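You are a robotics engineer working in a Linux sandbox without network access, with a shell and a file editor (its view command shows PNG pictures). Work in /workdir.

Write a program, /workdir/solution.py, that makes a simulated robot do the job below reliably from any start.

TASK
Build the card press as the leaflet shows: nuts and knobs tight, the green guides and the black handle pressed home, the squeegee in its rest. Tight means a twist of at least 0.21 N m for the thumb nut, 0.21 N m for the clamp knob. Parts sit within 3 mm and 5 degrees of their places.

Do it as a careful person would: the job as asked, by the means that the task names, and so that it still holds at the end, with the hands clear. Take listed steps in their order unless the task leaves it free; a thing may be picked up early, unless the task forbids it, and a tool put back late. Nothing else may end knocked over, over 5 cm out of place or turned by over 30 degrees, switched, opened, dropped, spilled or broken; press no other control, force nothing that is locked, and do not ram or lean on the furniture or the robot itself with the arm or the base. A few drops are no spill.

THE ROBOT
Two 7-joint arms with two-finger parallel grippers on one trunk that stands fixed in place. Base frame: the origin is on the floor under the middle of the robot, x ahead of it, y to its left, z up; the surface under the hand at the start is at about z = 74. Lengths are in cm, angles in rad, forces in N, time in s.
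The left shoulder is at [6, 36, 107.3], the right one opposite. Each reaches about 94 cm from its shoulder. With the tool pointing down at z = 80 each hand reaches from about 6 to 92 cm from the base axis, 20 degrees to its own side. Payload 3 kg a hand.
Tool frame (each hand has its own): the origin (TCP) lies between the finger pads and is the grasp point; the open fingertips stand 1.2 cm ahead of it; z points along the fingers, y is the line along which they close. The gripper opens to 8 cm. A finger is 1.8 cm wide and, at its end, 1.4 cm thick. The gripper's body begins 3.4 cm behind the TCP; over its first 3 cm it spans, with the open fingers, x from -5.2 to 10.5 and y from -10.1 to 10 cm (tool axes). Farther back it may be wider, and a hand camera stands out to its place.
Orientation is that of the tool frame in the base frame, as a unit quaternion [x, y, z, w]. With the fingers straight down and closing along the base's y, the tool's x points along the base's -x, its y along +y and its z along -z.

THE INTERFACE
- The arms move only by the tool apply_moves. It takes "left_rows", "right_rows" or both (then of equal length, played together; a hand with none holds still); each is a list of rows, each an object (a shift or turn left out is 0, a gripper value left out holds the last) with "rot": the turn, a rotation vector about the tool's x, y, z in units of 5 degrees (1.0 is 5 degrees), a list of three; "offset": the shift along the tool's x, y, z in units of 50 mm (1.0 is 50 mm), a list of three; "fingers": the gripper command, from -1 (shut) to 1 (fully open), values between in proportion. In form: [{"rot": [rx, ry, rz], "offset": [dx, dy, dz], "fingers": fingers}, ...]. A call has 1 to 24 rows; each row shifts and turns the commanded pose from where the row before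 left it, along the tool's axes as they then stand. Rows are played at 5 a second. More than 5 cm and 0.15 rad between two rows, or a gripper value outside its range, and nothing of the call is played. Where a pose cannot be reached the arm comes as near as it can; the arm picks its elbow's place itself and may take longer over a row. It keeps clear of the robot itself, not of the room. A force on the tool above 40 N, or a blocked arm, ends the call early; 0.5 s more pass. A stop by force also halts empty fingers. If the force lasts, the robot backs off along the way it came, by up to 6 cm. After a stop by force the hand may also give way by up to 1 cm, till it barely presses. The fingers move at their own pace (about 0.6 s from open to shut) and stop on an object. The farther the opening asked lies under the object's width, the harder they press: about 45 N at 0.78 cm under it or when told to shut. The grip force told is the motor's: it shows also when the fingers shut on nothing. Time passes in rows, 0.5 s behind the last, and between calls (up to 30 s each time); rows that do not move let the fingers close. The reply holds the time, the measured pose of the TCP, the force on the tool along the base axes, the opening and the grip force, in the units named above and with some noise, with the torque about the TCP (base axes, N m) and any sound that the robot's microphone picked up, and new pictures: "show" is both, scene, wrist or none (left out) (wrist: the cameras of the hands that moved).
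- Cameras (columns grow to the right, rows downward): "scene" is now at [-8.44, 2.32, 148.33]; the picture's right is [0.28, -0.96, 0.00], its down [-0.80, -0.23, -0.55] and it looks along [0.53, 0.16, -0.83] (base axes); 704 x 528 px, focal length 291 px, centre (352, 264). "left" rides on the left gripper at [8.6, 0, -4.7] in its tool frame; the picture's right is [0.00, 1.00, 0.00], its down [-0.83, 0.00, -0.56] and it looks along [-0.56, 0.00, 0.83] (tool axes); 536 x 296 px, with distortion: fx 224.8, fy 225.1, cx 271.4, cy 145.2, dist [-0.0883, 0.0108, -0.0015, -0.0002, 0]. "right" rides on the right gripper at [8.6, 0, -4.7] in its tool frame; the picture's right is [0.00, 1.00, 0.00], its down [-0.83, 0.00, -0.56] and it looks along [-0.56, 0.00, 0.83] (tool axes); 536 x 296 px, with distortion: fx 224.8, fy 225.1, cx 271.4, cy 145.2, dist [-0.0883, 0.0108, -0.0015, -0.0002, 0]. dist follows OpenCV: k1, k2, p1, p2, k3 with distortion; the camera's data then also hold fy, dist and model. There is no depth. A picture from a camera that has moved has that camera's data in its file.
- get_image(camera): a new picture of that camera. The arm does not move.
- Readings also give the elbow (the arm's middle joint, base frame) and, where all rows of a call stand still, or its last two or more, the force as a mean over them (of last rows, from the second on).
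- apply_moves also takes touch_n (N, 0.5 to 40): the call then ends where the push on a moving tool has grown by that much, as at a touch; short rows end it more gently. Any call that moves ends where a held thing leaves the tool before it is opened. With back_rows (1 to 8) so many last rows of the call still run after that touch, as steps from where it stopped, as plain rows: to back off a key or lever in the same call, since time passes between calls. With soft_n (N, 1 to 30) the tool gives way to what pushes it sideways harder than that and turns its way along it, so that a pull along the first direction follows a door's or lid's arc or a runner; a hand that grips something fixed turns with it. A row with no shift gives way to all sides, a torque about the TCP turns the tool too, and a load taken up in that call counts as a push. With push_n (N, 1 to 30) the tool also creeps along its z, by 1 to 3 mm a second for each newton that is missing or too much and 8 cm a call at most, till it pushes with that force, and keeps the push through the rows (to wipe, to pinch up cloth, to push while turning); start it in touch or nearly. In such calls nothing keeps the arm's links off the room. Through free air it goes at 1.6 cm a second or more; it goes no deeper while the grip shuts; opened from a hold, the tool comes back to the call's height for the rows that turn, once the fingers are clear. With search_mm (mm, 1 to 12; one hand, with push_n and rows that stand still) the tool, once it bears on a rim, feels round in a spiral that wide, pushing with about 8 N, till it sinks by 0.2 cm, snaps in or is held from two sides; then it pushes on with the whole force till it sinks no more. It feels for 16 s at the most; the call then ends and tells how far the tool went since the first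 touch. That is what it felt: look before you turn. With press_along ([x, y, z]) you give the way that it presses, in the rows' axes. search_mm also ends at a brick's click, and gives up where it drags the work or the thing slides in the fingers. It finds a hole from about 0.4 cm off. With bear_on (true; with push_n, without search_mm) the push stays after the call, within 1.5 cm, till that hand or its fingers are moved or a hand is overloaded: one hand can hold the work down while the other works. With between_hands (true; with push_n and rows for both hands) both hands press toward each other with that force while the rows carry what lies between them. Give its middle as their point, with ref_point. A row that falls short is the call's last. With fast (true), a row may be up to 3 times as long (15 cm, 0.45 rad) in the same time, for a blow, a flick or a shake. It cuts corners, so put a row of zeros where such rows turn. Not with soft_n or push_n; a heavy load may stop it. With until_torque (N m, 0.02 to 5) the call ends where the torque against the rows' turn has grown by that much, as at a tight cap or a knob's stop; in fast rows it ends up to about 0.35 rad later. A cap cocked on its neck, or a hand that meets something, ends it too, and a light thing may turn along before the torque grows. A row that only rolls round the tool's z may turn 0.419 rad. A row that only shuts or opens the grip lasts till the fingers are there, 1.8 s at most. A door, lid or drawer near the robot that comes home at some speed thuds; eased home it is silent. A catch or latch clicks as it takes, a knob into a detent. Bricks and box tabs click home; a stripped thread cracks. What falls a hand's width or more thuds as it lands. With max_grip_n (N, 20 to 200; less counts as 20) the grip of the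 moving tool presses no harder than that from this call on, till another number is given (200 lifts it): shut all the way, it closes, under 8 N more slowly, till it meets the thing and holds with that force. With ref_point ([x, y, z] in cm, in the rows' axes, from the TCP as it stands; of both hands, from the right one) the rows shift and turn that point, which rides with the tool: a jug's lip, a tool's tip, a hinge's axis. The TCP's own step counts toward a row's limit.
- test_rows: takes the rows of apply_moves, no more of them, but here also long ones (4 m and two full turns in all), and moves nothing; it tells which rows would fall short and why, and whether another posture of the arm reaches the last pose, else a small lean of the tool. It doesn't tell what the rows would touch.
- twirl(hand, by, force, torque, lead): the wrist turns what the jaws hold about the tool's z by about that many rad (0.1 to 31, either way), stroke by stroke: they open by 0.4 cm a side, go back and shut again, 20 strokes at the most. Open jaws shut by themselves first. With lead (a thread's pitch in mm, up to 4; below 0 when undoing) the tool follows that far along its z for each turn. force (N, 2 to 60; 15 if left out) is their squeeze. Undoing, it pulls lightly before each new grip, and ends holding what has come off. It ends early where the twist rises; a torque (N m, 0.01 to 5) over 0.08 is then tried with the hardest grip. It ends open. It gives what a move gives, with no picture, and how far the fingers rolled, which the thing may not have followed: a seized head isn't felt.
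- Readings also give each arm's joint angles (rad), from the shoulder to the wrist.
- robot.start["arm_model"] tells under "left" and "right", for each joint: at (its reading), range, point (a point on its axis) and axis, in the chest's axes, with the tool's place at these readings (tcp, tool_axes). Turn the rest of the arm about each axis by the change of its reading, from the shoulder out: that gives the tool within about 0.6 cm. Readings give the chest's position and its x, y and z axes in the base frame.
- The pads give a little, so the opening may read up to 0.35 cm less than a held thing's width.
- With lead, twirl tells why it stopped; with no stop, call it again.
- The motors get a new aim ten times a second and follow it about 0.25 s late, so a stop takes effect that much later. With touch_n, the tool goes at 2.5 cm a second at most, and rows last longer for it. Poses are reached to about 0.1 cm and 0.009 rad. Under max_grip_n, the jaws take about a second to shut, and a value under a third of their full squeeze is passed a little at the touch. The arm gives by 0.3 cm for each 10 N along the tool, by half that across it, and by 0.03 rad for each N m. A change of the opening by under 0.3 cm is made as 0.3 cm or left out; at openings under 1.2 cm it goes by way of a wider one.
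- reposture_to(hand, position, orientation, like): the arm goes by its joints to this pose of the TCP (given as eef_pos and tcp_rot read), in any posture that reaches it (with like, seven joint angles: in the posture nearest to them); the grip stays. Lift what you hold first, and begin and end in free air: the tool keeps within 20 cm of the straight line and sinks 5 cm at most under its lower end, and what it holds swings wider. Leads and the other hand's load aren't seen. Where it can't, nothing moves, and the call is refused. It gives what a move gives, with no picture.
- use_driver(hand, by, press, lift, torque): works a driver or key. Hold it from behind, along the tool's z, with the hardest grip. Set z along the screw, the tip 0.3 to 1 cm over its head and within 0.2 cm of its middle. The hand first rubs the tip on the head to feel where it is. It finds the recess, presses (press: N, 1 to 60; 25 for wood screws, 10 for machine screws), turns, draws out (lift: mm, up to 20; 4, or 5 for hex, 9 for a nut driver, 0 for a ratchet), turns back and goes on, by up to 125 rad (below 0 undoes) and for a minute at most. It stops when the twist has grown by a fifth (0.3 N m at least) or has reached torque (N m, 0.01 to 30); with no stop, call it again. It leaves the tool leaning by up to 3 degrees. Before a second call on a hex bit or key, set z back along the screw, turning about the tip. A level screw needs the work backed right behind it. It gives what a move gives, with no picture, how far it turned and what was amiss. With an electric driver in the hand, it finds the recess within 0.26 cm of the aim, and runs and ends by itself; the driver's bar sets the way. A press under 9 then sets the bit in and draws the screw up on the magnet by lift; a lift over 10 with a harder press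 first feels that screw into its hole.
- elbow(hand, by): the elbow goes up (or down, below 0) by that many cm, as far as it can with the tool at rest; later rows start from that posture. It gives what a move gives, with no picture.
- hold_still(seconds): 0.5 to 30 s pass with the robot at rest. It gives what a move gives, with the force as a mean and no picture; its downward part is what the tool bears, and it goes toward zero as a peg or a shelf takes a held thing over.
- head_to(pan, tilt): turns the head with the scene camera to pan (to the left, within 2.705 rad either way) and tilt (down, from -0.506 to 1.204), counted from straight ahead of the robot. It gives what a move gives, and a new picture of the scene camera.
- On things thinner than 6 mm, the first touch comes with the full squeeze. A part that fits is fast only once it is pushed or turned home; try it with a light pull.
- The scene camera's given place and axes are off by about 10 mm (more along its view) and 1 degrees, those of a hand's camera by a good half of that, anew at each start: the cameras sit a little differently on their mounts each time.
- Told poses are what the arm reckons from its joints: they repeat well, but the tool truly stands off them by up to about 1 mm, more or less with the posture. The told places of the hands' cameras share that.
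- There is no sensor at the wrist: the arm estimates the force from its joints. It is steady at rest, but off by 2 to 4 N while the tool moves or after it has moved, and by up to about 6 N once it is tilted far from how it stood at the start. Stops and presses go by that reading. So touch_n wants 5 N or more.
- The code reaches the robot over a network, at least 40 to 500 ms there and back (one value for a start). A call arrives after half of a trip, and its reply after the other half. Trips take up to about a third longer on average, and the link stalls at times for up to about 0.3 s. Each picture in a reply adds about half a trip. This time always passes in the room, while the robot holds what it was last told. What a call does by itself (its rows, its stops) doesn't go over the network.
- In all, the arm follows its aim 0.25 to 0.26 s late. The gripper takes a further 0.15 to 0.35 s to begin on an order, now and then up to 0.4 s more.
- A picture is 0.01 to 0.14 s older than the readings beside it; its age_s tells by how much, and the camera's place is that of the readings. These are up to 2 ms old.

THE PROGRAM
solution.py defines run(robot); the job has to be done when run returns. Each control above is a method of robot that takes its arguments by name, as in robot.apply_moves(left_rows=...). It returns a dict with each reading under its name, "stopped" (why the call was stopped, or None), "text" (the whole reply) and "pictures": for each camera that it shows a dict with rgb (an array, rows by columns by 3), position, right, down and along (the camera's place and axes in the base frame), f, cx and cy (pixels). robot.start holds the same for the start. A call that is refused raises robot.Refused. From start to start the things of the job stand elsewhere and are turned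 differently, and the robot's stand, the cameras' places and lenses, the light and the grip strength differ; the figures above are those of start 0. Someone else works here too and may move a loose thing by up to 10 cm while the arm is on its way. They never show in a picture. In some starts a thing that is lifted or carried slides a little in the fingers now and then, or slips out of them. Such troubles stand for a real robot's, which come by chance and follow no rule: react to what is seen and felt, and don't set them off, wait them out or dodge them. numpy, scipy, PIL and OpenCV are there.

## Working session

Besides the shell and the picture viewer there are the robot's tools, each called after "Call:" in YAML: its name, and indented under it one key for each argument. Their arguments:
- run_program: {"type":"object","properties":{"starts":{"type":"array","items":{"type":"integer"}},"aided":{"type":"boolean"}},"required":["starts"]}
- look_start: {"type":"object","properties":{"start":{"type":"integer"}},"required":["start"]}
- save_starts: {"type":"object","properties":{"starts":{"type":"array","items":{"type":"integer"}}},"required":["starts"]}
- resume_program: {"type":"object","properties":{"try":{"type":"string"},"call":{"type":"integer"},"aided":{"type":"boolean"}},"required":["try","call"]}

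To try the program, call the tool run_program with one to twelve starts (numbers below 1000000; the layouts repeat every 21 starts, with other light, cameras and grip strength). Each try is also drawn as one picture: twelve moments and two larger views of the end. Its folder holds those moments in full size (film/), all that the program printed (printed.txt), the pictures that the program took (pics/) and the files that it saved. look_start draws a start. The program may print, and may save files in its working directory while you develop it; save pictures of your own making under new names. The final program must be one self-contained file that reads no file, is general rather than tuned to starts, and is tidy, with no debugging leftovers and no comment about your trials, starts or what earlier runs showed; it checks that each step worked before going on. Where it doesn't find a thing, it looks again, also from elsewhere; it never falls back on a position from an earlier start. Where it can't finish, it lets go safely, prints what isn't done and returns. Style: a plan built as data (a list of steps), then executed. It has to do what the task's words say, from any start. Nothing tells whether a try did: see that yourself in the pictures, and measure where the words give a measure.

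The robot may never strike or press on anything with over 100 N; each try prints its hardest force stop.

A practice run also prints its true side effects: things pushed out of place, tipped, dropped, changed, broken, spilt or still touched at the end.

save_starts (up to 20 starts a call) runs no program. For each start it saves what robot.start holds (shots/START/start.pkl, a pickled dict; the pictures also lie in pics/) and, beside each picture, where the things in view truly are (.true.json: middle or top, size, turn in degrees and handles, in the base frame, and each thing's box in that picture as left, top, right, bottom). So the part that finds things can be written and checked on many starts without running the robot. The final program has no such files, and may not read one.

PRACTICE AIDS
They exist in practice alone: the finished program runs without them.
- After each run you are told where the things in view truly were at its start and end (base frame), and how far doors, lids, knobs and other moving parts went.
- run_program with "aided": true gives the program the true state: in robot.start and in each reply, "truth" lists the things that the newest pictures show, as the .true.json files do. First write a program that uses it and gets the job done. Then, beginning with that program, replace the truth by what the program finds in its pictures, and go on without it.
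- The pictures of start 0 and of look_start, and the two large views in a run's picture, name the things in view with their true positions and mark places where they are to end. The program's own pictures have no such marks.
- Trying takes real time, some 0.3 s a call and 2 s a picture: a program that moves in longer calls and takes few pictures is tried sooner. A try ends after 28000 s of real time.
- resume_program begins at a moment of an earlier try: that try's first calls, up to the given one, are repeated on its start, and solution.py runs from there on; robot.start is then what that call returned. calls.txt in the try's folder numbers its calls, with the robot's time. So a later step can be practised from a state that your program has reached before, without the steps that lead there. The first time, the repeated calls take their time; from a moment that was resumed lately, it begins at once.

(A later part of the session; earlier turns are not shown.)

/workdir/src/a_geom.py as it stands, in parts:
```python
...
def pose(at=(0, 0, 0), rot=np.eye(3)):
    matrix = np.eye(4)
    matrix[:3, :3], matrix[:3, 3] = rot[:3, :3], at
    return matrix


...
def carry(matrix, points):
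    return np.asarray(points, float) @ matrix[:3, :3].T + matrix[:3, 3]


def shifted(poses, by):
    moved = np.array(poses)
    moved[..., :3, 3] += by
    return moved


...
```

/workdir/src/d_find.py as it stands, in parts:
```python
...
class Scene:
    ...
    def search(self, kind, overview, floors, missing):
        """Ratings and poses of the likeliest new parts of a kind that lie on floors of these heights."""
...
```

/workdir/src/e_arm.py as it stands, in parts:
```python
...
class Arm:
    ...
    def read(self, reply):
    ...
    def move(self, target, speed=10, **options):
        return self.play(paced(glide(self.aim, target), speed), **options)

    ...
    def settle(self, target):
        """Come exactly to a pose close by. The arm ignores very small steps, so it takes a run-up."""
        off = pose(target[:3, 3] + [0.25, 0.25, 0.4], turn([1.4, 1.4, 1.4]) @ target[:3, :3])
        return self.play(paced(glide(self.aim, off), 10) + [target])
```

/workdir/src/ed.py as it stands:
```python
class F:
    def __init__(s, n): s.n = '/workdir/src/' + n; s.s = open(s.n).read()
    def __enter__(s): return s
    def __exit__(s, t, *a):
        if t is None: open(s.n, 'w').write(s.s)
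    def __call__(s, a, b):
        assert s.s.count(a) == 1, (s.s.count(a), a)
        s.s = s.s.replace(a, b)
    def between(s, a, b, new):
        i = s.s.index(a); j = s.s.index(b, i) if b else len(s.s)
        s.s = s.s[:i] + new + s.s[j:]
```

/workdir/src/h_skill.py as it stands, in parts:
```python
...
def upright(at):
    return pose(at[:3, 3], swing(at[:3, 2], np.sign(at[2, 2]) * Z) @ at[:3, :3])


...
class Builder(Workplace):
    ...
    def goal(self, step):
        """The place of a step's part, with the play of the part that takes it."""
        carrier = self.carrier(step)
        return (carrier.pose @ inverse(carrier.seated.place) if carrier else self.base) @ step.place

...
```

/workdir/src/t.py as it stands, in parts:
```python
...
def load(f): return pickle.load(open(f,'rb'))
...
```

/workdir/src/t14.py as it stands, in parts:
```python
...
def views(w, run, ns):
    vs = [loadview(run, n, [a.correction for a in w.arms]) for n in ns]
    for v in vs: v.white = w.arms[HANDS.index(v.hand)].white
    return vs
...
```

```bash
cd /workdir/src; cat off.py | head -40; cat x_run.py; cat x_opt.py; cat build.sh; cat res.py; cat lg.sh; python3 - <<'E'
import pickle,glob
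f=sorted(glob.glob('/workdir/runs/026_start26/views/*.pkl'))[-3]
d=pickle.load(open(f,'rb')); print(d.keys()); 
for t in d['truth']: print(t)
E
```

```text
import os, sys, pickle, glob, json
os.environ['OFFLINE']='1'
sys.path.insert(0,'/workdir')
from solution import *
def loadview(run, n, corr=None):
    d = pickle.load(open('/workdir/runs/%s/views/%03d.pkl' % (run, n), 'rb'))
    p = dict(d['picture']); p['rgb'] = cv2.imdecode(p['png'], 1)
    if os.environ.get('GAIN'): p['rgb'] = np.clip(p['rgb'] * float(os.environ['GAIN']), 0, 255).astype(np.uint8)
    c = d['correction'] if corr is None else corr[HANDS.index(d['hand'])]
    v = View(p, c, [s.moved(d['tool']) for s in finger_solids(d['width'], 0.15)])
    v.raw = p['rgb']; v.tool = d['tool']; v.hand = d['hand']; v.truth = d['truth']; v.n = n; v.width = d['width']; v.mount = d['mount']
    return v
def loadrun(run):
    base, corr = pickle.load(open('/workdir/runs/%s/base.pkl' % run, 'rb'))[:2]
    n = len(glob.glob('/workdir/runs/%s/views/*.pkl' % run))
    if os.path.exists('/workdir/runs/%s/ck0.pkl' % run): n = 33; base = pickle.load(open('/workdir/runs/%s/ck0.pkl' % run, 'rb'))['base']
    return base, corr, [loadview(run, k, corr) for k in range(n)]
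def grid(ims, cols, name=None):
    h = max(i.shape[0] for i in ims); w = max(i.shape[1] for i in ims)
    rows = -(-len(ims) // cols); out = np.zeros((rows * h, cols * w, 3), np.uint8)
    for k, i in enumerate(ims):
        i = np.clip(i, 0, 255).astype(np.uint8)
        if i.ndim == 2: i = np.dstack([i] * 3)
        out[k // cols * h:k // cols * h + i.shape[0], k % cols * w:k % cols * w + i.shape[1]] = i
    if name: cv2.imwrite('/workdir/v/%s.png' % name, out[..., ::-1])
    return out
def tag(im, text, at=(3, 14), col=(255, 255, 0)):
    im = np.ascontiguousarray(np.clip(im, 0, 255).astype(np.uint8))
    cv2.putText(im, str(text), at, 0, 0.45, (0, 0, 0), 3); cv2.putText(im, str(text), at, 0, 0.45, col, 1); return im
def draw(im, view, shape, at, s=1, col=(255, 0, 255), origin=(0, 0)):
    index = shape.seen_from(carry(inverse(at), view.eye))
    pts = carry(at, shape.points[index]); pts = pts[view.shows(pts)] if len(pts) else pts
    for x, y in (view.project(pts) - origin + 0.5) * s:
        cv2.circle(im, (int(x), int(y)), 0 if s < 3 else 1, col, -1)
    return im
def crop(view, shape, at, size=200, col=(255, 0, 255), more=()):
    px = view.project(carry(at, shape.corners)); c = (px.min(0) + px.max(0)) / 2; r = int(max((px.max(0) - px.min(0)).max() * 0.7, 12))
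    o = c.astype(int) - r; s = size / (2 * r)
    im = cv2.warpAffine(view.raw, np.array([[s, 0, (0.5 - o[0]) * s - .5], [0, s, (0.5 - o[1]) * s - .5]]), (size, size), flags=cv2.INTER_CUBIC)
    for sh, a, cl in [(shape, at, col), *more]: draw(im, view, sh, a, s, cl, o)


_build, _prepare, _run = Builder.build, Builder.prepare, run
def _b(self, step):
    number = [s is step for s in _PLAN].index(True)
    if _D.get('step') != number: dbg_checkpoint(self, number)
    _D['step'] = number; _D['w'] = self
    _build(self, step)
def _p(self, plan):
    if self.robot.start['clock'] > 1: dbg_restore(self)
    else: _prepare(self, _PLAN)
Builder.build, Builder.prepare, _PLAN = _b, _p, list(PLAN)
def run(robot):
    first = 0
    if robot.start['clock'] > 1:
        state = _pk.loads(__import__('base64').b64decode(_RESUME)); first = state['number']
        robot.start.setdefault('arm_model', state['model'][0]); robot.start.setdefault('chest position', state['model'][1])
    PLAN[:] = _PLAN[first:LAST]
    global print
    print = lambda *a, _print=print, **k: _print(*a, **k) if 'file' in k or a[0] != 'In place:' else None
    _run(robot)
LAST = 17
SEED = 1
CHANCE = {'': 0.22, 'cover': 0.5, 'beam': 0.5, 'screen': 0.4, 'bar': 0.5, 'squeegee': 0.5, 'guide': 0.06}
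#!/bin/bash
# usage: build.sh [extra files]: a development build with logging
cd /workdir/src; cat a_geom.py dev_pre.py [b-k]_*.py "$@" > ../solution.py; python3 -m py_compile ../solution.py
import sys, base64, pickle
# usage: res.py run step [LAST]: writes x_opt.py for resuming
d = open('/workdir/runs/%s/ck%s.pkl' % (sys.argv[1], sys.argv[2]), 'rb').read()
open('x_opt.py', 'w').write('LAST = %s\n_RESUME = %r\n' % (sys.argv[3] if len(sys.argv) > 3 else 17, base64.b64encode(d)))
print('call', pickle.loads(d)['calls'])
#!/bin/bash
# lg.sh RUN from_call to_call [all]: compact log
awk -v a=$2 -v b=$3 '{n=substr($1,2)+0} n>=a && n<=b' /workdir/runs/$1/log.txt | { if [ -z "$4" ]; then grep -v "^\S* \S* \S*     [lr] \(elbow\|[0-9]\)[^sh]*\(width[^sh]*\)\?$" | grep -v " elbow "; else cat; fi; } | sed -e 's/^\[\([0-9]*\) [^]]*\] */\1 /' -e 's/ T \[[^]]*\]//' -e 's/stopped in row \([0-9]*\) ([a-z]* hand)/stop\1/' -e 's/; the commanded pose.*//' -e 's/the force on the tool changed by as much as was asked/touch/' -e 's/stops so far.*//' -e 's/  */ /g' | cut -c1-${W:-200}
dict_keys(['picture', 'hand', 'tool', 'width', 'correction', 'truth', 'mount'])
{'name': 'bearing block', 'centre': [58.9, 33.5, 77.9], 'size': [2.4, 6.4, 2.0], 'yaw': 90.0, 'tilt': 0, 'foot_top_z': [76.9, 78.8]}
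{'name': 'bearing cover', 'centre': [58.9, 12.4, 79.3], 'size': [2.4, 6.4, 0.9], 'yaw': -90.0, 'tilt': 0, 'foot_top_z': [78.8, 79.7]}
{'name': 'bearing block', 'centre': [58.8, 12.4, 77.9], 'size': [2.4, 6.4, 2.0], 'yaw': 90.0, 'tilt': 0, 'foot_top_z': [76.9, 78.8]}
{'name': 'bearing cover', 'centre': [58.9, 33.5, 79.3], 'size': [2.4, 6.4, 0.9], 'yaw': -90.0, 'tilt': 0, 'foot_top_z': [78.8, 79.7]}
{'name': 'hinge beam', 'centre': [56.4, 22.8, 79.1], 'size': [23.4, 6.2, 4.4], 'yaw': -90.0, 'tilt': 0, 'foot_top_z': [76.9, 81.3]}
{'name': 'small screen', 'centre': [47.4, 23.1, 78.7], 'size': [18.0, 16.0, 2.8], 'yaw': -90.0, 'tilt': 0, 'foot_top_z': [77.3, 80.1]}
{'name': 'clamp bar', 'centre': [56.2, 22.9, 79.3], 'size': [16.0, 4.0, 0.9], 'yaw': -90.0, 'tilt': 0, 'foot_top_z': [78.9, 79.8]}
{'name': 'card squeegee', 'centre': [35.3, 22.9, 82.1], 'size': [10.0, 1.6, 5.5], 'yaw': -90.0, 'tilt': 0, 'foot_top_z': [79.3, 84.8]}
{'name': 'thumb nut', 'centre': [61.0, 33.5, 80.5], 'size': [2.8, 2.8, 1.5], 'yaw': 70.0, 'tilt': 0, 'foot_top_z': [79.7, 81.2]}
{'name': 'thumb nut', 'centre': [61.0, 12.5, 80.5], 'size': [2.8, 2.8, 1.5], 'yaw': -34.0, 'tilt': 0, 'foot_top_z': [79.7, 81.2]}
{'name': 'clamp knob', 'centre': [56.2, 17.3, 80.7], 'size': [2.8, 2.8, 1.8], 'yaw': -123.0, 'tilt': 0, 'foot_top_z': [79.8, 81.6]}
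{'name': 'clamp knob', 'centre': [56.3, 28.3, 80.7], 'size': [2.8, 2.8, 1.8], 'yaw': 4.0, 'tilt': 0, 'foot_top_z': [79.8, 81.6]}
{'name': 'screen guide', 'centre': [38.7, 28.5, 77.4], 'size': [2.6, 2.6, 3.3], 'yaw': -129.0, 'tilt': 0, 'foot_top_z': [75.8, 79.1]}
{'name': 'screen guide', 'centre': [42.9, 13.2, 77.4], 'size': [2.6, 2.6, 3.3], 'yaw': -98.0, 'tilt': 0, 'foot_top_z': [75.8, 79.1]}
{'name': 'screen guide', 'centre': [38.7, 17.5, 77.4], 'size': [2.6, 2.6, 3.3], 'yaw': -129.0, 'tilt': 0, 'foot_top_z': [75.8, 79.1]}
{'name': 'screen guide', 'centre': [42.9, 32.8, 77.4], 'size': [2.6, 2.6, 3.3], 'yaw': 150.0, 'tilt': 0, 'foot_top_z': [75.8, 79.1]}
```

```bash
cd /workdir/src; grep -n "def screw" -A24 h_skill.py; grep -n "twirl" ../runs/027_start317/calls.txt; sed -n '/def insert/,/def lay/p' h_skill.py; df -h /workdir | tail -1
```

```text
178:    def screw(self, arm, step):
179-        """Run a nut down its stud till it takes the twist asked."""
180-        part, seat = arm.load, self.goal(step)[2, 3]
181-        part.pose, arm.load = arm.pose @ arm.grip, None
182-        part.pose[2, 3] = seat
183-        arm.call("twirl", by=12, torque=TWIST, lead=step.pitch)
184-        for _ in range(7):
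185-            if arm.stopped:
186-                break
187-            arm.move(upright(shifted(arm.aim, (seat + 0.85 - arm.aim[2, 3]) * Z)))
188-            arm.call("twirl", by=31, torque=TWIST, lead=0.1)
189-        slipped = re.search(r"at about ([\d.]+) N m", arm.stopped)
190-        if not ("torque asked" in arm.stopped or slipped and float(slipped[1]) > 0.75 * TWIST):
191-            raise Setback(f"the {step.name} is not tight")
192-
193-    def bring(self, part, step):
194-        """Put a part into its place, turning it over or changing hands as needed. Gives the arm."""
195-        handling = Handling(self, part.kind, self.goal(step), self.heights(part))
196-        fumbles = 0
197-        for _ in range(6):
198-            aside, above, lean, _ = self.miss(part, step)
199-            arm, exact = self.grasp(part, handling, fumbles > 1)
200-            fumbles += not exact
201-            if step.finish != "lay" and aside < 0.8 and above < step.way - 0.4 and lean < 12:
202-                return arm
249:249 532.5 s twirl
251:251 597.0 s twirl
253:253 655.9 s twirl
276:276 742.4 s twirl
278:278 808.1 s twirl
280:280 869.6 s twirl
565:565 1459.6 s twirl
567:567 1525.9 s twirl
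569:569 1582.6 s twirl
590:590 1663.6 s twirl
592:592 1728.4 s twirl
594:594 1787.2 s twirl
    def insert(self, arm, tool, step):
        """Bring the held part over its place, take aim again, and lower it as far as it goes."""
        carrier, within = self.carrier(step), inverse(self.goal(step)) @ tool @ arm.grip
        self.go(arm, shifted(tool, (step.way + 1.2) * Z))
        view = self.check_grip(arm)
        if not view:
            raise Setback(f"the {step.name} has shifted in the fingers")
        self.track_base([view])
        if carrier:
            shape, others = carrier.kind.shape, self.solids(carrier)
            seen = fit(shape, carrier.pose, [view], (4, 3, 2, 1.5), (0.1, 0.1, 0.005, 1e-3, 1e-3, 0.2), others)
            dbg('carrier', difference(carrier.pose, seen), edge_score(shape, seen, [view], others))
            if edge_score(shape, seen, [view], others) > 0.55:
                carrier.pose = seen
        tool = self.goal(step) @ within @ inverse(arm.grip)
        entered = tool[2, 3] + {"lay": 0.3, "press": 0.5, "screw": 1}[step.finish]
        arm.settle(shifted(tool, (step.way + 0.3) * Z))
        arm.move(tool, 1.2, touch_n=9)
        dbg('inserted', difference(tool @ arm.grip, arm.pose @ arm.grip))
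        if arm.pose[2, 3] > entered:
            arm.play([arm.aim] * 5, push_n=10, search_mm=3, press_along=(-arm.aim[2, :3]).tolist())
            dbg('searched', difference(tool @ arm.grip, arm.pose @ arm.grip))
            if step.finish == "lay":
                arm.move(tool, 1.2, touch_n=9)
        if arm.pose[2, 3] > entered or arm.width < 0.3:
            raise Setback(f"the {step.name} does not go in")

    def lay(self, arm, step):
/dev/vda        252G  6.8G   75G   9% /
```

```bash
cd /workdir/src; cp ../solution.py ../bak/solution_027.py; mkdir -p ../bak/src027; cp *.py *.sh ../bak/src027/; cat dev_pre.py | head -70; grep -n "twirl" ../runs/026_start26/log.txt | cut -c1-330 | tail -7
```

```text
import pickle as _pk, time as _tm, os as _os
np.set_printoptions(precision=2, suppress=True, linewidth=220)
_D = dict(n=0, calls=0, t0=_tm.time(), clock=0, log=None, truth={})
def dbg(*a):
    if _D['log'] is None: _D['log'] = open('log.txt', 'w', buffering=1) if __name__ != '__main__' and not _os.environ.get('OFFLINE') else __import__('sys').stdout
    print('[%d %.0f %.0f]' % (_D['calls'], _D['clock'], _tm.time() - _D['t0']), *[round(float(x), 2) if isinstance(x, (float, np.floating)) else x for x in a], file=_D['log'])
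def dbg_view(arm, picture, reply):
    if _os.environ.get('OFFLINE'): return
    _os.makedirs('views', exist_ok=True)
    arm.view.n = _D['n']; _D['truth'] = reply.get('truth') or []
    p = dict(picture); p['png'] = cv2.imencode('.png', p.pop('rgb'))[1]
    _pk.dump(dict(picture=p, hand=arm.hand, tool=arm.pose, width=arm.width, correction=arm.correction, truth=reply.get('truth'), mount=arm.mount), open('views/%03d.pkl' % _D['n'], 'wb'))
    _D['n'] += 1
def dbg_call(arm, what, options):
    _D['calls'] += 1
    lines = arm.text.split('\n')
    for l in lines:
        if l.startswith('clock'): _D['clock'] = float(l.split(':')[1])
    extra = [l for l in lines if not l.startswith(('clock', 'left_', 'right_', 'chest', 'head', 'left joints', 'right joints'))]
    dbg('   ', arm.hand[0], what, {k: round(float(v), 2) if isinstance(v, float) else v for k, v in options.items() if v is not None and k != 'show'} or '', 'v%d' % (_D['n'] - 1) if 'show' in options else '', arm.pose[:3, 3], 'e', arm.pose[:3, 3] - arm.aim[:3, 3], turn_vector(arm.pose @ inverse(arm.aim)).round(1), 'F', arm.force.round(0), 'T', arm.torque, 'w', arm.width, round(arm.squeeze), 'J%.0f/%.0f/%.0f' % tuple(arm.joints[:3]), *extra)
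def dbg_save(name, data):
    if not _os.environ.get('OFFLINE'): _pk.dump(data, open(name + '.pkl', 'wb'))
def P(at):
    return '%s tilt %.1f/%.0f yaw %.1f' % (at[:3, 3], angle(at[:3, 2], Z), heading(at[:3, 2]), heading(at[:3, 0]))
_ALT = []
def dbg_alt(score, at):
    if _os.environ.get('OFFLINE'): _ALT.append((score, at))
def dbg_plan(h, arm, grasp, costs, tools, at):
    g = h.kind.grasps[grasp]
    dbg('plan', h.kind.name, P(at), '->', HANDS[arm], 'cost %.1f direct %.1f' % (costs.min(), h.direct[arm, grasp]), 'grasp', g[:3, 3], 'off %.0f w %.1f' % (angle(g[:3, 2], -Z), h.kind.widths[grasp]), 'tooltilt %.0f yaw %.0f' % (tilt(tools[arm, grasp]), heading(-tools[arm, grasp][:3, 0])))
_FITS = []
def dbg_fit(label, kind, at, views, score):
    if at is not None:
        _FITS.append((label, kind.name, at, [v.n for v in views], score, _D['calls'])); dbg_save('fits', _FITS)
def dbg_measure(w, part, score, at, views, others):
    dbg_fit('measure', part.kind, at if at is not None else part.pose, views, score)
    if at is None: return dbg('measure', part.kind.name, 'nothing')
    dbg('measure', part.kind.name, score, np.array([rating(part.kind, at, [v], others) for v in views]), P(at), 'moved', (at - part.pose)[:3, 3], 'mid', carry(at, part.kind.middle))
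def dbg_grip(arm, at, score, view, scores):
    dbg_fit('grip', arm.load.kind, at, [view], score)
    g = inverse(arm.pose) @ at
    dbg('grip', arm.load.kind.name, scores, g[:3, 3], 'change', (g - arm.grip)[:3, 3], turn_vector(g @ inverse(arm.grip)).round(1))
def dbg_checkpoint(w, number):
    state = dict(number=number, calls=_D['calls'], n=_D['n'], base=w.base, mat=w.mat, leaflet=w.leaflet, parts=[(p.kind.name, p.pose, p.last_seen, p.seated and 1 + [s is p.seated for s in _PLAN].index(True)) for p in w.parts],
                 arms=[dict(correction=a.correction, white=a.white, mounts=[np.mean(a.mounts, 0)] * 20, mount=a.mount, aim=a.aim) for a in w.arms], model=(w.robot.start['arm_model'], w.robot.start['chest position']))
    state['survey'] = [v.n for _, v in w.first_survey]; state['dir'] = _D.get('dir', _os.getcwd())
    dbg_save('ck%d' % number, state); dbg_save('base', (w.base, [a.correction for a in w.arms])); dbg('memory', __import__('resource').getrusage(0).ru_maxrss // 1000); dbg('=== STEP', number, _PLAN[number].name)
def dbg_restore(w):
    state = _pk.loads(__import__('base64').b64decode(_RESUME))
    w.set_fixtures(state['mat'], state['leaflet']); w.set_base(state['base']); _D['calls'] = state['calls']
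    w.parts = [Part(KINDS[n], p, l, s and _PLAN[s - 1]) for n, p, l, s in state['parts']]
    for a, d in zip(w.arms, state['arms']): a.__dict__.update(d)
    w.first_survey = []; _D['dir'] = state.get('dir')
    for n in state.get('survey', []):
        d = _pk.load(open('%s/views/%03d.pkl' % (state['dir'], n), 'rb')); p = dict(d['picture']); p['rgb'] = cv2.imdecode(p['png'], 1); a = w.arms[HANDS.index(d['hand'])]
        w.first_survey.append((a, View(p, a.correction, [s.moved(d['tool']) for s in finger_solids(d['width'], 0.15)], a.white))); w.first_survey[-1][1].n = n
def dbg_true(name, near):
    t = [t for t in _D['truth'] if name in t['name']]
    return min(t, key=lambda t: length(np.subtract(t['centre'], near))) if t else {}
def dbg_keys(reply):
    if 'strokes' in reply['text']: dbg('keys', [k for k in reply if not k.startswith(('left', 'right', 'chest'))])
def dbg_read(arm, reading, reply):
    arm.force, arm.torque, arm.squeeze, arm.text = reading("ft_force"), reading("ft_torque"), float(reading("gripper_force")), reply["text"]
388:[241 795 1223]     l twirl {'by': 31, 'torque': 0.38, 'lead': 0.1}  [61.05 33.4  81.56] e [-0.01  0.04 -0.02] [-0.  -0.9 99.2] F [ 1. -0.  1.] T [-0.08  0.08 -0.1 ] w 4.05 0 J-25/28/26 fingers rolled: 8.36 strokes: 6 stopped: the twist at the wrist rose to the torque asked for
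914:[573 1528 1854]     l twirl {'by': 12, 'torque': 0.38, 'lead': 1}  [56.19 17.18 81.76] e [-0.08 -0.06 -0.15] [ 0.1  0.6 31.8] F [3. 1. 1.] T [-0.28  0.31 -0.09] w 4.22 0 J-2/25/21 fingers rolled: 12.008 strokes: 6
917:[575 1592 1949]     l twirl {'by': 31, 'torque': 0.38, 'lead': 0.1}  [56.2  17.22 81.71] e [ 0.01  0.04 -0.12] [  -0.6    0.2 -120.9] F [2. 3. 1.] T [-0.42  0.27 -0.12] w 4.15 0 J-29/36/47 fingers rolled: 17.802 strokes: 7
920:[577 1650 2036]     l twirl {'by': 31, 'torque': 0.38, 'lead': 0.1}  [56.25 17.25 81.74] e [ 0.05  0.03 -0.09] [-0.3  0.5 99.8] F [1. 1. 0.] T [-0.24 -0.03 -0.07] w 4.05 0 J-13/28/31 fingers rolled: 8.378 strokes: 6 stopped: the twist at the wrist rose to the torque asked for
961:[599 1732 2130]     l twirl {'by': 12, 'torque': 0.38, 'lead': 1}  [56.28 28.24 82.16] e [ 0.07 -0.03 -0.2 ] [  -0.2    1.5 -147.9] F [2. 2. 1.] T [-0.39  0.17 -0.1 ] w 3.94 0 J-7/21/15 fingers rolled: 12.008 strokes: 5
964:[601 1797 2233]     l twirl {'by': 31, 'torque': 0.38, 'lead': 0.1}  [56.23 28.27 81.73] e [-0.05  0.03 -0.1 ] [   0.1   -0.1 -140.5] F [3. 0. 0.] T [-0.14  0.29 -0.03] w 4.05 0 J-40/30/45 fingers rolled: 18.151 strokes: 7
967:[603 1854 2320]     l twirl {'by': 31, 'torque': 0.38, 'lead': 0.1}  [56.26 28.33 81.68] e [ 0.03  0.06 -0.15] [ -0.2   0.6 130.1] F [4. 3. 0.] T [-0.4   0.46 -0.07] w 4.05 0 J-17/23/23 fingers rolled: 7.924 strokes: 6 stopped: the twist at the wrist rose to the torque asked for
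```

```bash
cd /workdir/src; cat > prog.py <<'E'
# prog.py NNN...: true y (mm, in the true base's frame) of beam/bar/screen at the start of each step, and the tool's y while twirling
import sys, glob, pickle, re, numpy as np
for n in sys.argv[1:]:
  for run in sorted(glob.glob('/workdir/runs/%s_*' % n)):
    L=open(run+'/log.txt').read().split('\n')
    step=None; views={}; tw={}; ins={}
    for l in L:
        m=re.search(r'=== STEP (\d+)',l)
        if m: step=int(m[1])
        m=re.search(r' v(\d+) \[',l)
        if m and step is not None: views.setdefault(step,[]).append(int(m[1]))
        m=re.search(r' ([lr]) (\S+) .*?\[ *([-\d.]+) +([-\d.]+) +([-\d.]+) *\] e \[ *([-\d.]+) +([-\d.]+)',l)
        if m and step in (13,14) and m[2]=='twirl':
            if step not in tw: tw[step]=[m[1],float(m[4])-float(m[7])]
            tw[step].append(float(m[4]))
    if 14 not in tw: continue
    def last(step,name):
        for v in views.get(step,[])[::-1][:2]:
            t=[t for t in pickle.load(open(run+'/views/%03d.pkl'%v,'rb'))['truth'] or [] if t['name']==name]
            if t: return t[0]['centre'][1]
        return np.nan
    G={}
    for s in range(11,17):
        for v in views.get(s,[])[-2:]:
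            for t in pickle.load(open(run+'/views/%03d.pkl'%v,'rb'))['truth'] or []:
                if t['name']=='thumb nut': G[round(t['centre'][1]/5+.01)]=t['centre'][1]
    y0=np.mean([min(G.values()),max(G.values())])
    ck=pickle.load(open(sorted(glob.glob(run+'/ck1[4-6].pkl'))[-1],'rb')); est=(ck['base']@[7.9,0,0,1])[1]
    def bel(s,k):
        try: c=pickle.load(open(run+'/ck%d.pkl'%s,'rb'))
        except OSError: return np.nan
        return 10*(np.linalg.inv(c['base'])@[p for nm,p,_,st in c['parts'] if st==k+1][0])[1,3]
    f=lambda y:'%4.1f'%(10*(y-y0))
    print(run[-3:],'est',f(est),'beam',*[f(last(s,'hinge beam')) for s in (2,6,11,12,13,14)],'bar',*[f(last(s,'clamp bar')) for s in (12,13,14)],'scr',f(last(14,'small screen')),
      '| thought beam %4.1f bar %4.1f %4.1f k %4.1f %4.1f'%(bel(13,2),bel(14,12),bel(15,12),bel(14,13)+55,bel(15,14)-55),'| tool',tw[13][0],*[f(y+5.5) for y in tw[13][1:]],tw[14][0],*[f(y-5.5) for y in tw[14][1:]])
E
python3 prog.py 020 026
```

```text
t21 est  1.6 beam -1.0 -1.0 -1.0 -1.0 -1.0 -2.0 bar -2.0 -2.0 -2.0 scr  0.0 | thought beam -1.7 bar -2.2 -2.2 k -1.9 -2.4 | tool l -0.9 -0.4 -1.0 -0.9 l -1.6 -1.2 -1.0 -1.1
t22 est -0.3 beam -1.0 -1.0 -1.0 -1.0  0.0 -1.0 bar -1.0  0.0 -1.0 scr  0.0 | thought beam -1.1 bar -1.1  0.2 k -0.3 -0.5 | tool l -0.4 -1.0 -0.7 -0.4 r -0.2 -0.5 -0.7 -1.5
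t23 est -1.0 beam  1.0  1.0  1.0  2.0 -1.0 -1.0 bar  1.0 -1.0 -1.0 scr  0.0 | thought beam  1.1 bar  0.9 -0.1 k -1.0 -1.4 | tool r  1.2 -0.2 -0.9 -1.0 r -1.1 -1.1 -0.7 -1.2
t24 est -0.1 beam  1.0  0.0  0.0  0.0 -1.0  0.0 bar -1.0 -1.0 -1.0 scr  1.0 | thought beam -0.4 bar -0.9 -1.9 k -0.6 -0.2 | tool r -0.5 -0.7 -0.6 -0.1 r -1.3 -1.3 -0.9 -0.6
t25 est  0.7 beam  1.0  0.0  0.0  0.0  0.0  0.0 bar  1.0  1.0  0.0 scr  0.0 | thought beam -0.1 bar -0.1  0.4 k -0.4 -1.4 | tool l  1.4  0.9  0.1  0.4 l  1.9  0.8  0.0  0.4
t27 est -0.1 beam -1.0 -1.0  0.0  0.0  0.0 -1.0 bar -1.0 -1.0 -1.0 scr  0.0 | thought beam -0.6 bar -0.7 -0.6 k -0.5 -0.9 | tool l -0.1 -0.7 -0.7  0.2 l -0.9 -0.7 -1.0 -0.6
t28 est -0.9 beam  1.0  2.0  2.0  2.0  0.0 -1.0 bar  2.0  1.0 -1.0 scr -1.0 | thought beam  0.0 bar  0.8 -0.1 k  0.2 -1.7 | tool l -0.6  0.2 -0.4 -0.6 l  1.3 -1.7 -1.0 -1.3
t29 est -1.3 beam  1.0  0.0  0.0  0.0 -1.0 -1.0 bar  0.0 -2.0 -1.0 scr -1.0 | thought beam  0.5 bar -0.2 -1.0 k -0.7 -0.5 | tool l -0.9 -0.9 -1.6 -1.8 l -1.7 -1.1 -1.8 -1.8
t30 est -0.4 beam  0.0  0.0  0.0  0.0 -1.0 -2.0 bar  1.0  0.0 -1.0 scr -1.0 | thought beam  0.7 bar  0.1  0.8 k  0.2 -1.4 | tool l -0.1 -0.7  0.0 -0.7 l -1.7 -1.7 -1.6 -2.1
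104 est  0.7 beam  2.0  1.0  1.0  1.0  0.0  0.0 bar  2.0  1.0  1.0 scr  1.0 | thought beam  0.4 bar  1.1 -0.3 k -0.7 -0.9 | tool l  1.1  0.3 -0.5  0.0 l -0.1  0.3 -0.1  0.1
111 est -0.2 beam -1.0 -1.0 -1.0  0.0 -2.0 -2.0 bar  1.0 -1.0 -1.0 scr  0.0 | thought beam -0.3 bar  1.4 -0.6 k -1.5 -0.9 | tool r -1.2 -2.0 -2.0 -1.5 l -0.9 -1.3 -1.9 -2.0
124 est -0.7 beam  0.0 -1.0 -1.0 -1.0 -1.0 -1.0 bar  0.0  0.0 -1.0 scr  0.0 | thought beam -0.5 bar  0.0  0.0 k -0.6 -1.1 | tool l -1.1 -0.6 -2.3 -2.0 l -0.9 -1.0 -1.7 -2.2
137 est  0.4 beam -0.5 -1.5 -1.5 -1.5 -1.5 -1.5 bar -1.5 -2.5 -1.5 scr  0.5 | thought beam -1.4 bar -2.0 -2.0 k -1.6 -1.7 | tool l -2.5 -1.6 -1.2 -1.6 l -1.1 -1.5 -1.7 -1.9
157 est  0.3 beam  1.0  0.0  1.0  1.0 -1.0 -1.0 bar  1.0  0.0 -1.0 scr  0.0 | thought beam  0.5 bar  1.1 -0.6 k -0.9 -0.9 | tool l  0.5 -0.3 -0.5 -0.7 l -0.5 -1.3 -0.9 -0.4
169 est  0.5 beam  2.0  2.0  2.0  2.0  2.0  1.0 bar  1.0  2.0  1.0 scr  0.0 | thought beam  1.5 bar  2.0  1.5 k  1.4  1.5 | tool l  1.6  2.1  2.5  2.3 l  1.3  0.7  2.2  1.7
181 est -1.0 beam  1.0  0.0  0.0  0.0 -1.0 -1.0 bar  0.0 -1.0 -1.0 scr  0.0 | thought beam  1.0 bar  0.7 -0.6 k -0.3 -0.6 | tool l -0.8 -0.9 -1.8 -2.0 l -1.6 -1.7 -1.5 -2.3
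184 est  0.8 beam  1.0  1.0  1.0  1.0  0.0  0.0 bar  1.0  1.0  0.0 scr -1.0 | thought beam  0.0 bar  0.6  0.3 k -0.3 -0.4 | tool l  1.1  0.6  0.2 -1.0 l  0.8 -0.4 -0.5 -0.5
189 est -1.1 beam -1.0 -1.0 -1.0 -1.0 -1.0 -1.0 bar -1.0 -1.0 -2.0 scr -1.0 | thought beam -0.8 bar -1.1 -1.1 k -0.1 -1.1 | tool l -1.4 -2.3 -1.9 -1.2 l -1.0 -1.9 -1.6 -1.6
t26 est  0.1 beam -1.5 -2.5 -2.5 -2.5 -2.5 -1.5 bar -1.5 -1.5 -0.5 scr  0.5 | thought beam -1.8 bar -1.3 -0.7 k -1.6 -1.6 | tool l -2.1 -2.7 -2.3 -2.0 l -1.8 -2.1 -1.8 -1.2
```

```bash
cd /workdir/src; python3 - <<'E'
from ed import F
with F('h_skill.py') as r:
    r('''        """Run a nut down its stud till it takes the twist asked."""
        part, seat = arm.load, self.goal(step)[2, 3]
        part.pose, arm.load = arm.pose @ arm.grip, None
        part.pose[2, 3] = seat
''','''        """Run a nut down its stud till it takes the twist asked. A stud with play follows the fingers,
        so they go back to the exact place after each run."""
        part, seat = arm.load, carry(self.base, step.spot)
        part.pose, arm.load = pose(seat, arm.pose @ arm.grip), None
''')
    r('''            arm.move(upright(shifted(arm.aim, (seat + 0.85 - arm.aim[2, 3]) * Z)))
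''','''            arm.move(upright(pose(seat + 0.85 * Z, arm.aim)))
''')
E
sed -n 905,925p ../runs/026_start26/log.txt | cut -c1-220; python3 res.py 026_start26 13 15; ./build.sh x_run.py x_opt.py
```

```text
[569 1473 1771] grip knob [0.68 0.68 0.35] [-0.09  0.02  0.39] change [-0.   -0.01  0.  ] [ 0.1  0.  -0.1]
[569 1473 1771] track [0.82 0.82] [-0.   0.   0.   0.   0.   0.1]
[569 1473 1771] carrier [-0.01  0.05  0.    0.   -0.    0.28] 0.64
[570 1474 1772]     l 2   [56.28 17.39 83.21] e [0.07 0.03 0.02] [ 0.3 -0.  -0. ] F [ 1.  2. -1.] T [-0.32  0.16 -0.18] w 2.72 24 J7/22/13
[571 1475 1774]     l 8 {'touch_n': 9}  [56.3  17.36 82.84] e [ 0.09 -0.    1.47] [ 0.2  0.1 -0. ] F [1. 1. 3.] T [-0.16  0.06 -0.08] w 2.72 24 J7/23/13 stopped in row 4 (left hand): the force on the tool changed by as m
[571 1475 1774] inserted [ 0.07  0.06  1.47  0.13  0.21 -0.01]
[572 1478 1781]     l 5 {'push_n': 10, 'search_mm': 3, 'press_along': [0.0019556753578905905, 0.0004179306235164963, 0.9999980003319451]}  [56.27 17.24 81.91] e [-0.03 -0.12 -0.93] [ 0.1  0.  -0.2] F [2. 2. 3.] T [-0.31 
[572 1478 1781] searched [ 0.12 -0.05  0.54  0.2   0.3  -0.23]
[572 1478 1854] keys ['stopped', 'text', 'clock', 'head pan, tilt', 'fingers rolled', 'strokes', 'truth', 'pictures']
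[573 1528 1854]     l twirl {'by': 12, 'torque': 0.38, 'lead': 1}  [56.19 17.18 81.76] e [-0.08 -0.06 -0.15] [ 0.1  0.6 31.8] F [3. 1. 1.] T [-0.28  0.31 -0.09] w 4.22 0 J-2/25/21 fingers rolled: 12.008 strokes: 6
[574 1529 1854]     l 1   [56.16 17.15 81.81] e [-0.03 -0.03 -0.02] [-0.  -0.2 -0. ] F [1. 4. 0.] T [-0.5   0.08 -0.07] w 4.22 0 J-1/25/20
[574 1529 1949] keys ['stopped', 'text', 'clock', 'head pan, tilt', 'fingers rolled', 'strokes', 'truth', 'pictures']
[575 1592 1949]     l twirl {'by': 31, 'torque': 0.38, 'lead': 0.1}  [56.2  17.22 81.71] e [ 0.01  0.04 -0.12] [  -0.6    0.2 -120.9] F [2. 3. 1.] T [-0.42  0.27 -0.12] w 4.15 0 J-29/36/47 fingers rolled: 17.802 strokes:
[576 1593 1950]     l 1   [56.17 17.22 81.83] e [-0.03  0.   -0.  ] [ 0.  -0.2  0. ] F [3. 2. 1.] T [-0.31  0.32 -0.15] w 4.15 0 J-29/35/47
[576 1593 2036] keys ['stopped', 'text', 'clock', 'head pan, tilt', 'fingers rolled', 'strokes', 'truth', 'pictures']
[577 1650 2036]     l twirl {'by': 31, 'torque': 0.38, 'lead': 0.1}  [56.25 17.25 81.74] e [ 0.05  0.03 -0.09] [-0.3  0.5 99.8] F [1. 1. 0.] T [-0.24 -0.03 -0.07] w 4.05 0 J-13/28/31 fingers rolled: 8.378 strokes: 6 stop
[578 1651 2037]     l 3   [56.17 17.24 84.73] e [-0.07 -0.03 -0.01] [ 0.1  0.  -0. ] F [2. 3. 0.] T [-0.44  0.07 -0.11] w 4.05 0 J-16/24/35
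[579 1653 2038]     l 9 {'width': 8}  [54.15 17.35 86.28] e [-0.01  0.   -0.05] [ 0.2 -0.1 -0.1] F [2. 2. 1.] T [-0.37  0.17  0.  ] w 7.99 0 J-27/22/46
[580 1654 2038]     l 1  v184 [54.14 17.34 86.3 ] e [-0.02 -0.01 -0.03] [ 0.1 -0.1  0. ] F [2. 2. 1.] T [-0.35  0.16  0.  ] w 7.99 0 J-27/22/46
[581 1658 2040]     l 15 {'width': 8}  [56.36 15.09 86.39] e [-0.05  0.03  0.06] [-0.  -0.3  0.2] F [-1.  4.  1.] T [-0.61 -0.09 -0.06] w 7.99 0 J-6/21/28
[582 1659 2041]     l 1  v185 [56.37 15.1  86.35] e [-0.04  0.04  0.01] [ 0.  -0.2 -0. ] F [0. 4. 1.] T [-0.57  0.08 -0.02] w 7.99 0 J-6/21/28
call 555
```

```bash
cd /workdir/src; python3 - <<'E'
from ed import F
with F('h_skill.py') as r:
    r('''            arm.move(upright(pose(seat + 0.85 * Z, arm.aim)))
''','''            arm.settle(upright(pose(seat + 0.85 * Z, arm.aim)))
''')
E
python3 res.py 026_start26 13 15; ./build.sh x_run.py x_opt.py
```

```text
call 555
```

Call:
resume_program:
  try: "026_start26"
  call: 555
  aided: true

```text
start 26: the program ran to its end; ended at 1875 s after 55 calls; force stops 0; side effects: none; picture: runs/028_start26/film.png
truly, at the start (base frame, cm): bearing block middle [53.0, 4.1, 75.9], turned -4.0 degrees; bearing cover middle [51.0, -4.2, 75.3], turned 143.0 degrees; bearing block middle [55.0, -21.6, 75.6], turned 15.0 degrees; bearing cover middle [39.8, -12.2, 75.3], turned -179.0 degrees; hinge beam middle [41.5, 52.0, 77.1], turned -90.0 degrees; small screen middle [58.9, 61.0, 76.3], turned 56.0 degrees; clamp bar middle [71.7, -6.6, 74.9], turned -143.0 degrees; card squeegee middle [33.0, 51.5, 77.6], turned 95.0 degrees; thumb nut middle [30.5, 1.0, 75.3], turned -97.0 degrees; thumb nut middle [43.0, -0.5, 75.6], turned -90.0 degrees; clamp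 knob middle [48.0, -18.1, 75.8], turned 3.0 degrees; clamp knob middle [36.9, -21.0, 75.3], turned -120.0 degrees; screen guide middle [29.9, 13.2, 75.1], turned -123.0 degrees; screen guide middle [33.3, -14.4, 76.0], turned -169.0 degrees; screen guide middle [30.3, -16.3, 75.1], turned 138.0 degrees; screen guide middle [42.8, -23.0, 75.1], turned 134.0 degrees
truly, at the end (base frame, cm): bearing block middle [58.9, 33.5, 77.9], turned 90.0 degrees; bearing cover middle [58.9, 12.4, 79.3], turned -90.0 degrees; bearing block middle [58.8, 12.4, 77.9], turned 90.0 degrees; bearing cover middle [58.9, 33.5, 79.3], turned -90.0 degrees; hinge beam middle [56.4, 22.8, 79.1], turned -90.0 degrees; small screen middle [47.4, 23.0, 78.7], turned -90.0 degrees; clamp bar middle [56.2, 22.8, 79.3], turned -90.0 degrees; card squeegee middle [33.0, 51.5, 77.6], turned 95.0 degrees; thumb nut middle [61.0, 33.4, 80.5], turned 70.0 degrees; thumb nut middle [61.0, 12.4, 80.5], turned -34.0 degrees; clamp knob middle [56.2, 17.2, 80.7], turned -59.0 degrees; clamp knob middle [56.3, 28.2, 80.7], turned -64.0 degrees; screen guide middle [38.7, 28.5, 77.4], turned -129.0 degrees; screen guide middle [42.9, 13.2, 77.4], turned -98.0 degrees; screen guide middle [38.7, 17.5, 77.4], turned -129.0 degrees; screen guide middle [42.9, 32.8, 77.4], turned 149.0 degrees
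The card press is built.
```

```bash
cd /workdir/src; grep -n "twirl" -B1 -A1 ../runs/028_start26/log.txt | grep -v keys | cut -c1-210; grep "track\|measure knob\|carrier\|miss\|sits" ../runs/028_start26/log.txt | cut -c1-200
```

```text
33:[572 1515 1281]     l twirl {'by': 12, 'torque': 0.38, 'lead': 1}  [56.18 17.24 81.87] e [-0.03  0.   -0.07] [  -0.2    0.1 -148.2] F [1. 2. 1.] T [-0.41  0.12  0.06] w 4.22 0 J-23/31/40 fingers rolled: 12.0
34-[573 1516 1282]     l 2   [56.16 17.29 81.87] e [-0.08  0.    0.04] [ 0.1 -0.1  0.1] F [4. 2. 0.] T [-0.34  0.34  0.  ] w 4.22 0 J-22/31/40
36:[574 1577 1362]     l twirl {'by': 31, 'torque': 0.38, 'lead': 0.1}  [56.23 17.17 81.81] e [-0.01 -0.12 -0.02] [ -0.3   0.3 -10.5] F [2. 1. 1.] T [-0.2   0.18 -0.06] w 4.28 0 J-29/35/47 fingers rolled: 15.88
37-[575 1578 1363]     l 2   [56.21 17.28 81.78] e [-0.03 -0.01 -0.05] [ 0.2  0.  -0.2] F [2. 2. 2.] T [-0.29  0.14 -0.05] w 4.28 0 J-29/35/47
39:[576 1646 1449]     l twirl {'by': 31, 'torque': 0.38, 'lead': 0.1}  [56.2  17.18 81.72] e [-0.04 -0.11 -0.11] [  0.2  -0.3 164.4] F [3. 1. 1.] T [-0.26  0.2  -0.09] w 4.15 0 J-0/25/19 fingers rolled: 10.734
40-[577 1647 1450]     l 3   [56.18 17.15 84.76] e [-0.02 -0.03  0.04] [0. 0. 0.] F [2. 1. 2.] T [-0.31  0.13 -0.09] w 4.15 0 J-2/21/21
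--
80:[598 1728 1541]     l twirl {'by': 12, 'torque': 0.38, 'lead': 1}  [56.24 28.22 82.19] e [ 0.13 -0.06 -0.16] [   0.4   -1.2 -147.9] F [2. 2. 1.] T [-0.31  0.2  -0.05] w 3.94 0 J-22/23/28 fingers rolled: 12.0
81-[599 1729 1542]     l 2   [56.27 28.33 81.86] e [ 0.02 -0.07  0.03] [0.1 0.2 0.3] F [3. 2. 2.] T [-0.41  0.26 -0.06] w 3.94 0 J-21/23/27
83:[600 1791 1631]     l twirl {'by': 31, 'torque': 0.38, 'lead': 0.1}  [56.2  28.23 81.69] e [-0.05 -0.17 -0.14] [  0.2   1.1 -70.6] F [ 2. -0.  1.] T [-0.07  0.29 -0.03] w 4.05 0 J-39/30/44 fingers rolled: 16
84-[601 1792 1632]     l 2   [56.22 28.4  81.88] e [-0.03  0.    0.05] [-0.1 -0.1 -0.1] F [ 2.  3. -0.] T [-0.4   0.08 -0.09] w 4.05 0 J-40/30/45
86:[602 1849 1712]     l twirl {'by': 31, 'torque': 0.38, 'lead': 0.1}  [56.22 28.21 81.84] e [-0.03 -0.19  0.01] [ 0.5  0.6 60.9] F [3. 2. 2.] T [-0.33  0.25  0.  ] w 4.05 0 J-30/26/36 fingers rolled: 8.831 st
87-[603 1850 1712]     l 3   [56.2  28.24 84.78] e [-0.02  0.04 -0.06] [-0.  0.  0.] F [ 2.  2. -2.] T [-0.35  0.21 -0.1 ] w 4.05 0 J-34/21/40
[555 0 1199] miss knob [ -8.21 -35.57  -4.87   0.    -0.    15.15] [48.0, -18.1, 75.8]
[560 1453 1211] measure knob 0.83 [0.79 0.74] [ 47.96 -18.13  76.08] tilt 0.0/-50 yaw 66.9 moved [-0.01 -0.   -0.03] mid [ 47.99 -18.07  75.78]
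[562 1460 1215] measure knob 0.83 [0.78 0.75 0.76] [ 47.96 -18.12  76.07] tilt 0.0/-157 yaw 66.9 moved [-0.    0.01 -0.01] mid [ 47.98 -18.06  75.77]
[569 1471 1222] track [0.8 0.8] [-0.05 -0.14  0.   -0.    0.    0.02]
[569 1471 1223] carrier [ 0.08 -0.04  0.   -0.    0.    0.09] 0.77
[581 1655 1454] track [0.79 0.79] [-0.02  0.08 -0.   -0.    0.    0.26]
[581 1655 1454] measure knob 0.64 [0.39 0.7 ] [56.17 17.24 80.97] tilt 0.0/-18 yaw 55.9 moved [-0.07 -0.05 -0.01] mid [56.21 17.3  80.67]
[581 1655 1454] miss knob [-0.08 -0.17 -0.    0.   -0.    4.41] [56.2, 17.2, 80.7]
[581 1655 1457] miss knob [-19.08 -49.87  -5.66  42.51  -8.38 -14.7 ] [56.2, 17.2, 80.7]
[586 1668 1463] measure knob 0.75 [0.74 0.75] [ 37.23 -21.49  75.35] tilt 42.9/-109 yaw -57.4 moved [-0.01  0.01  0.04] mid [ 37.33 -21.35  75.1 ]
[588 1672 1465] measure knob 0.75 [0.75 0.74 0.74] [ 37.24 -21.5   75.35] tilt 42.9/-109 yaw -58.1 moved [ 0.   -0.01 -0.  ] mid [ 37.33 -21.36  75.09]
[595 1684 1475] track [0.66 0.66] [ 0.    0.01  0.01 -0.   -0.   -0.16]
[595 1684 1475] carrier [-0.08 -0.    0.   -0.   -0.   -0.13] 0.7
[609 1870 1722] track [0.79 0.79] [ 0.02  0.03 -0.   -0.    0.   -0.08]
[609 1870 1723] measure knob 0.67 [0.84 0.25] [56.22 28.23 80.97] tilt 2.3/-50 yaw 0.2 moved [-0.02 -0.17 -0.01] mid [56.29 28.23 80.67]
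[609 1870 1723] miss knob [-0.05 -0.19 -0.01  1.77  1.46  0.36] [56.3, 28.2, 80.7]
```

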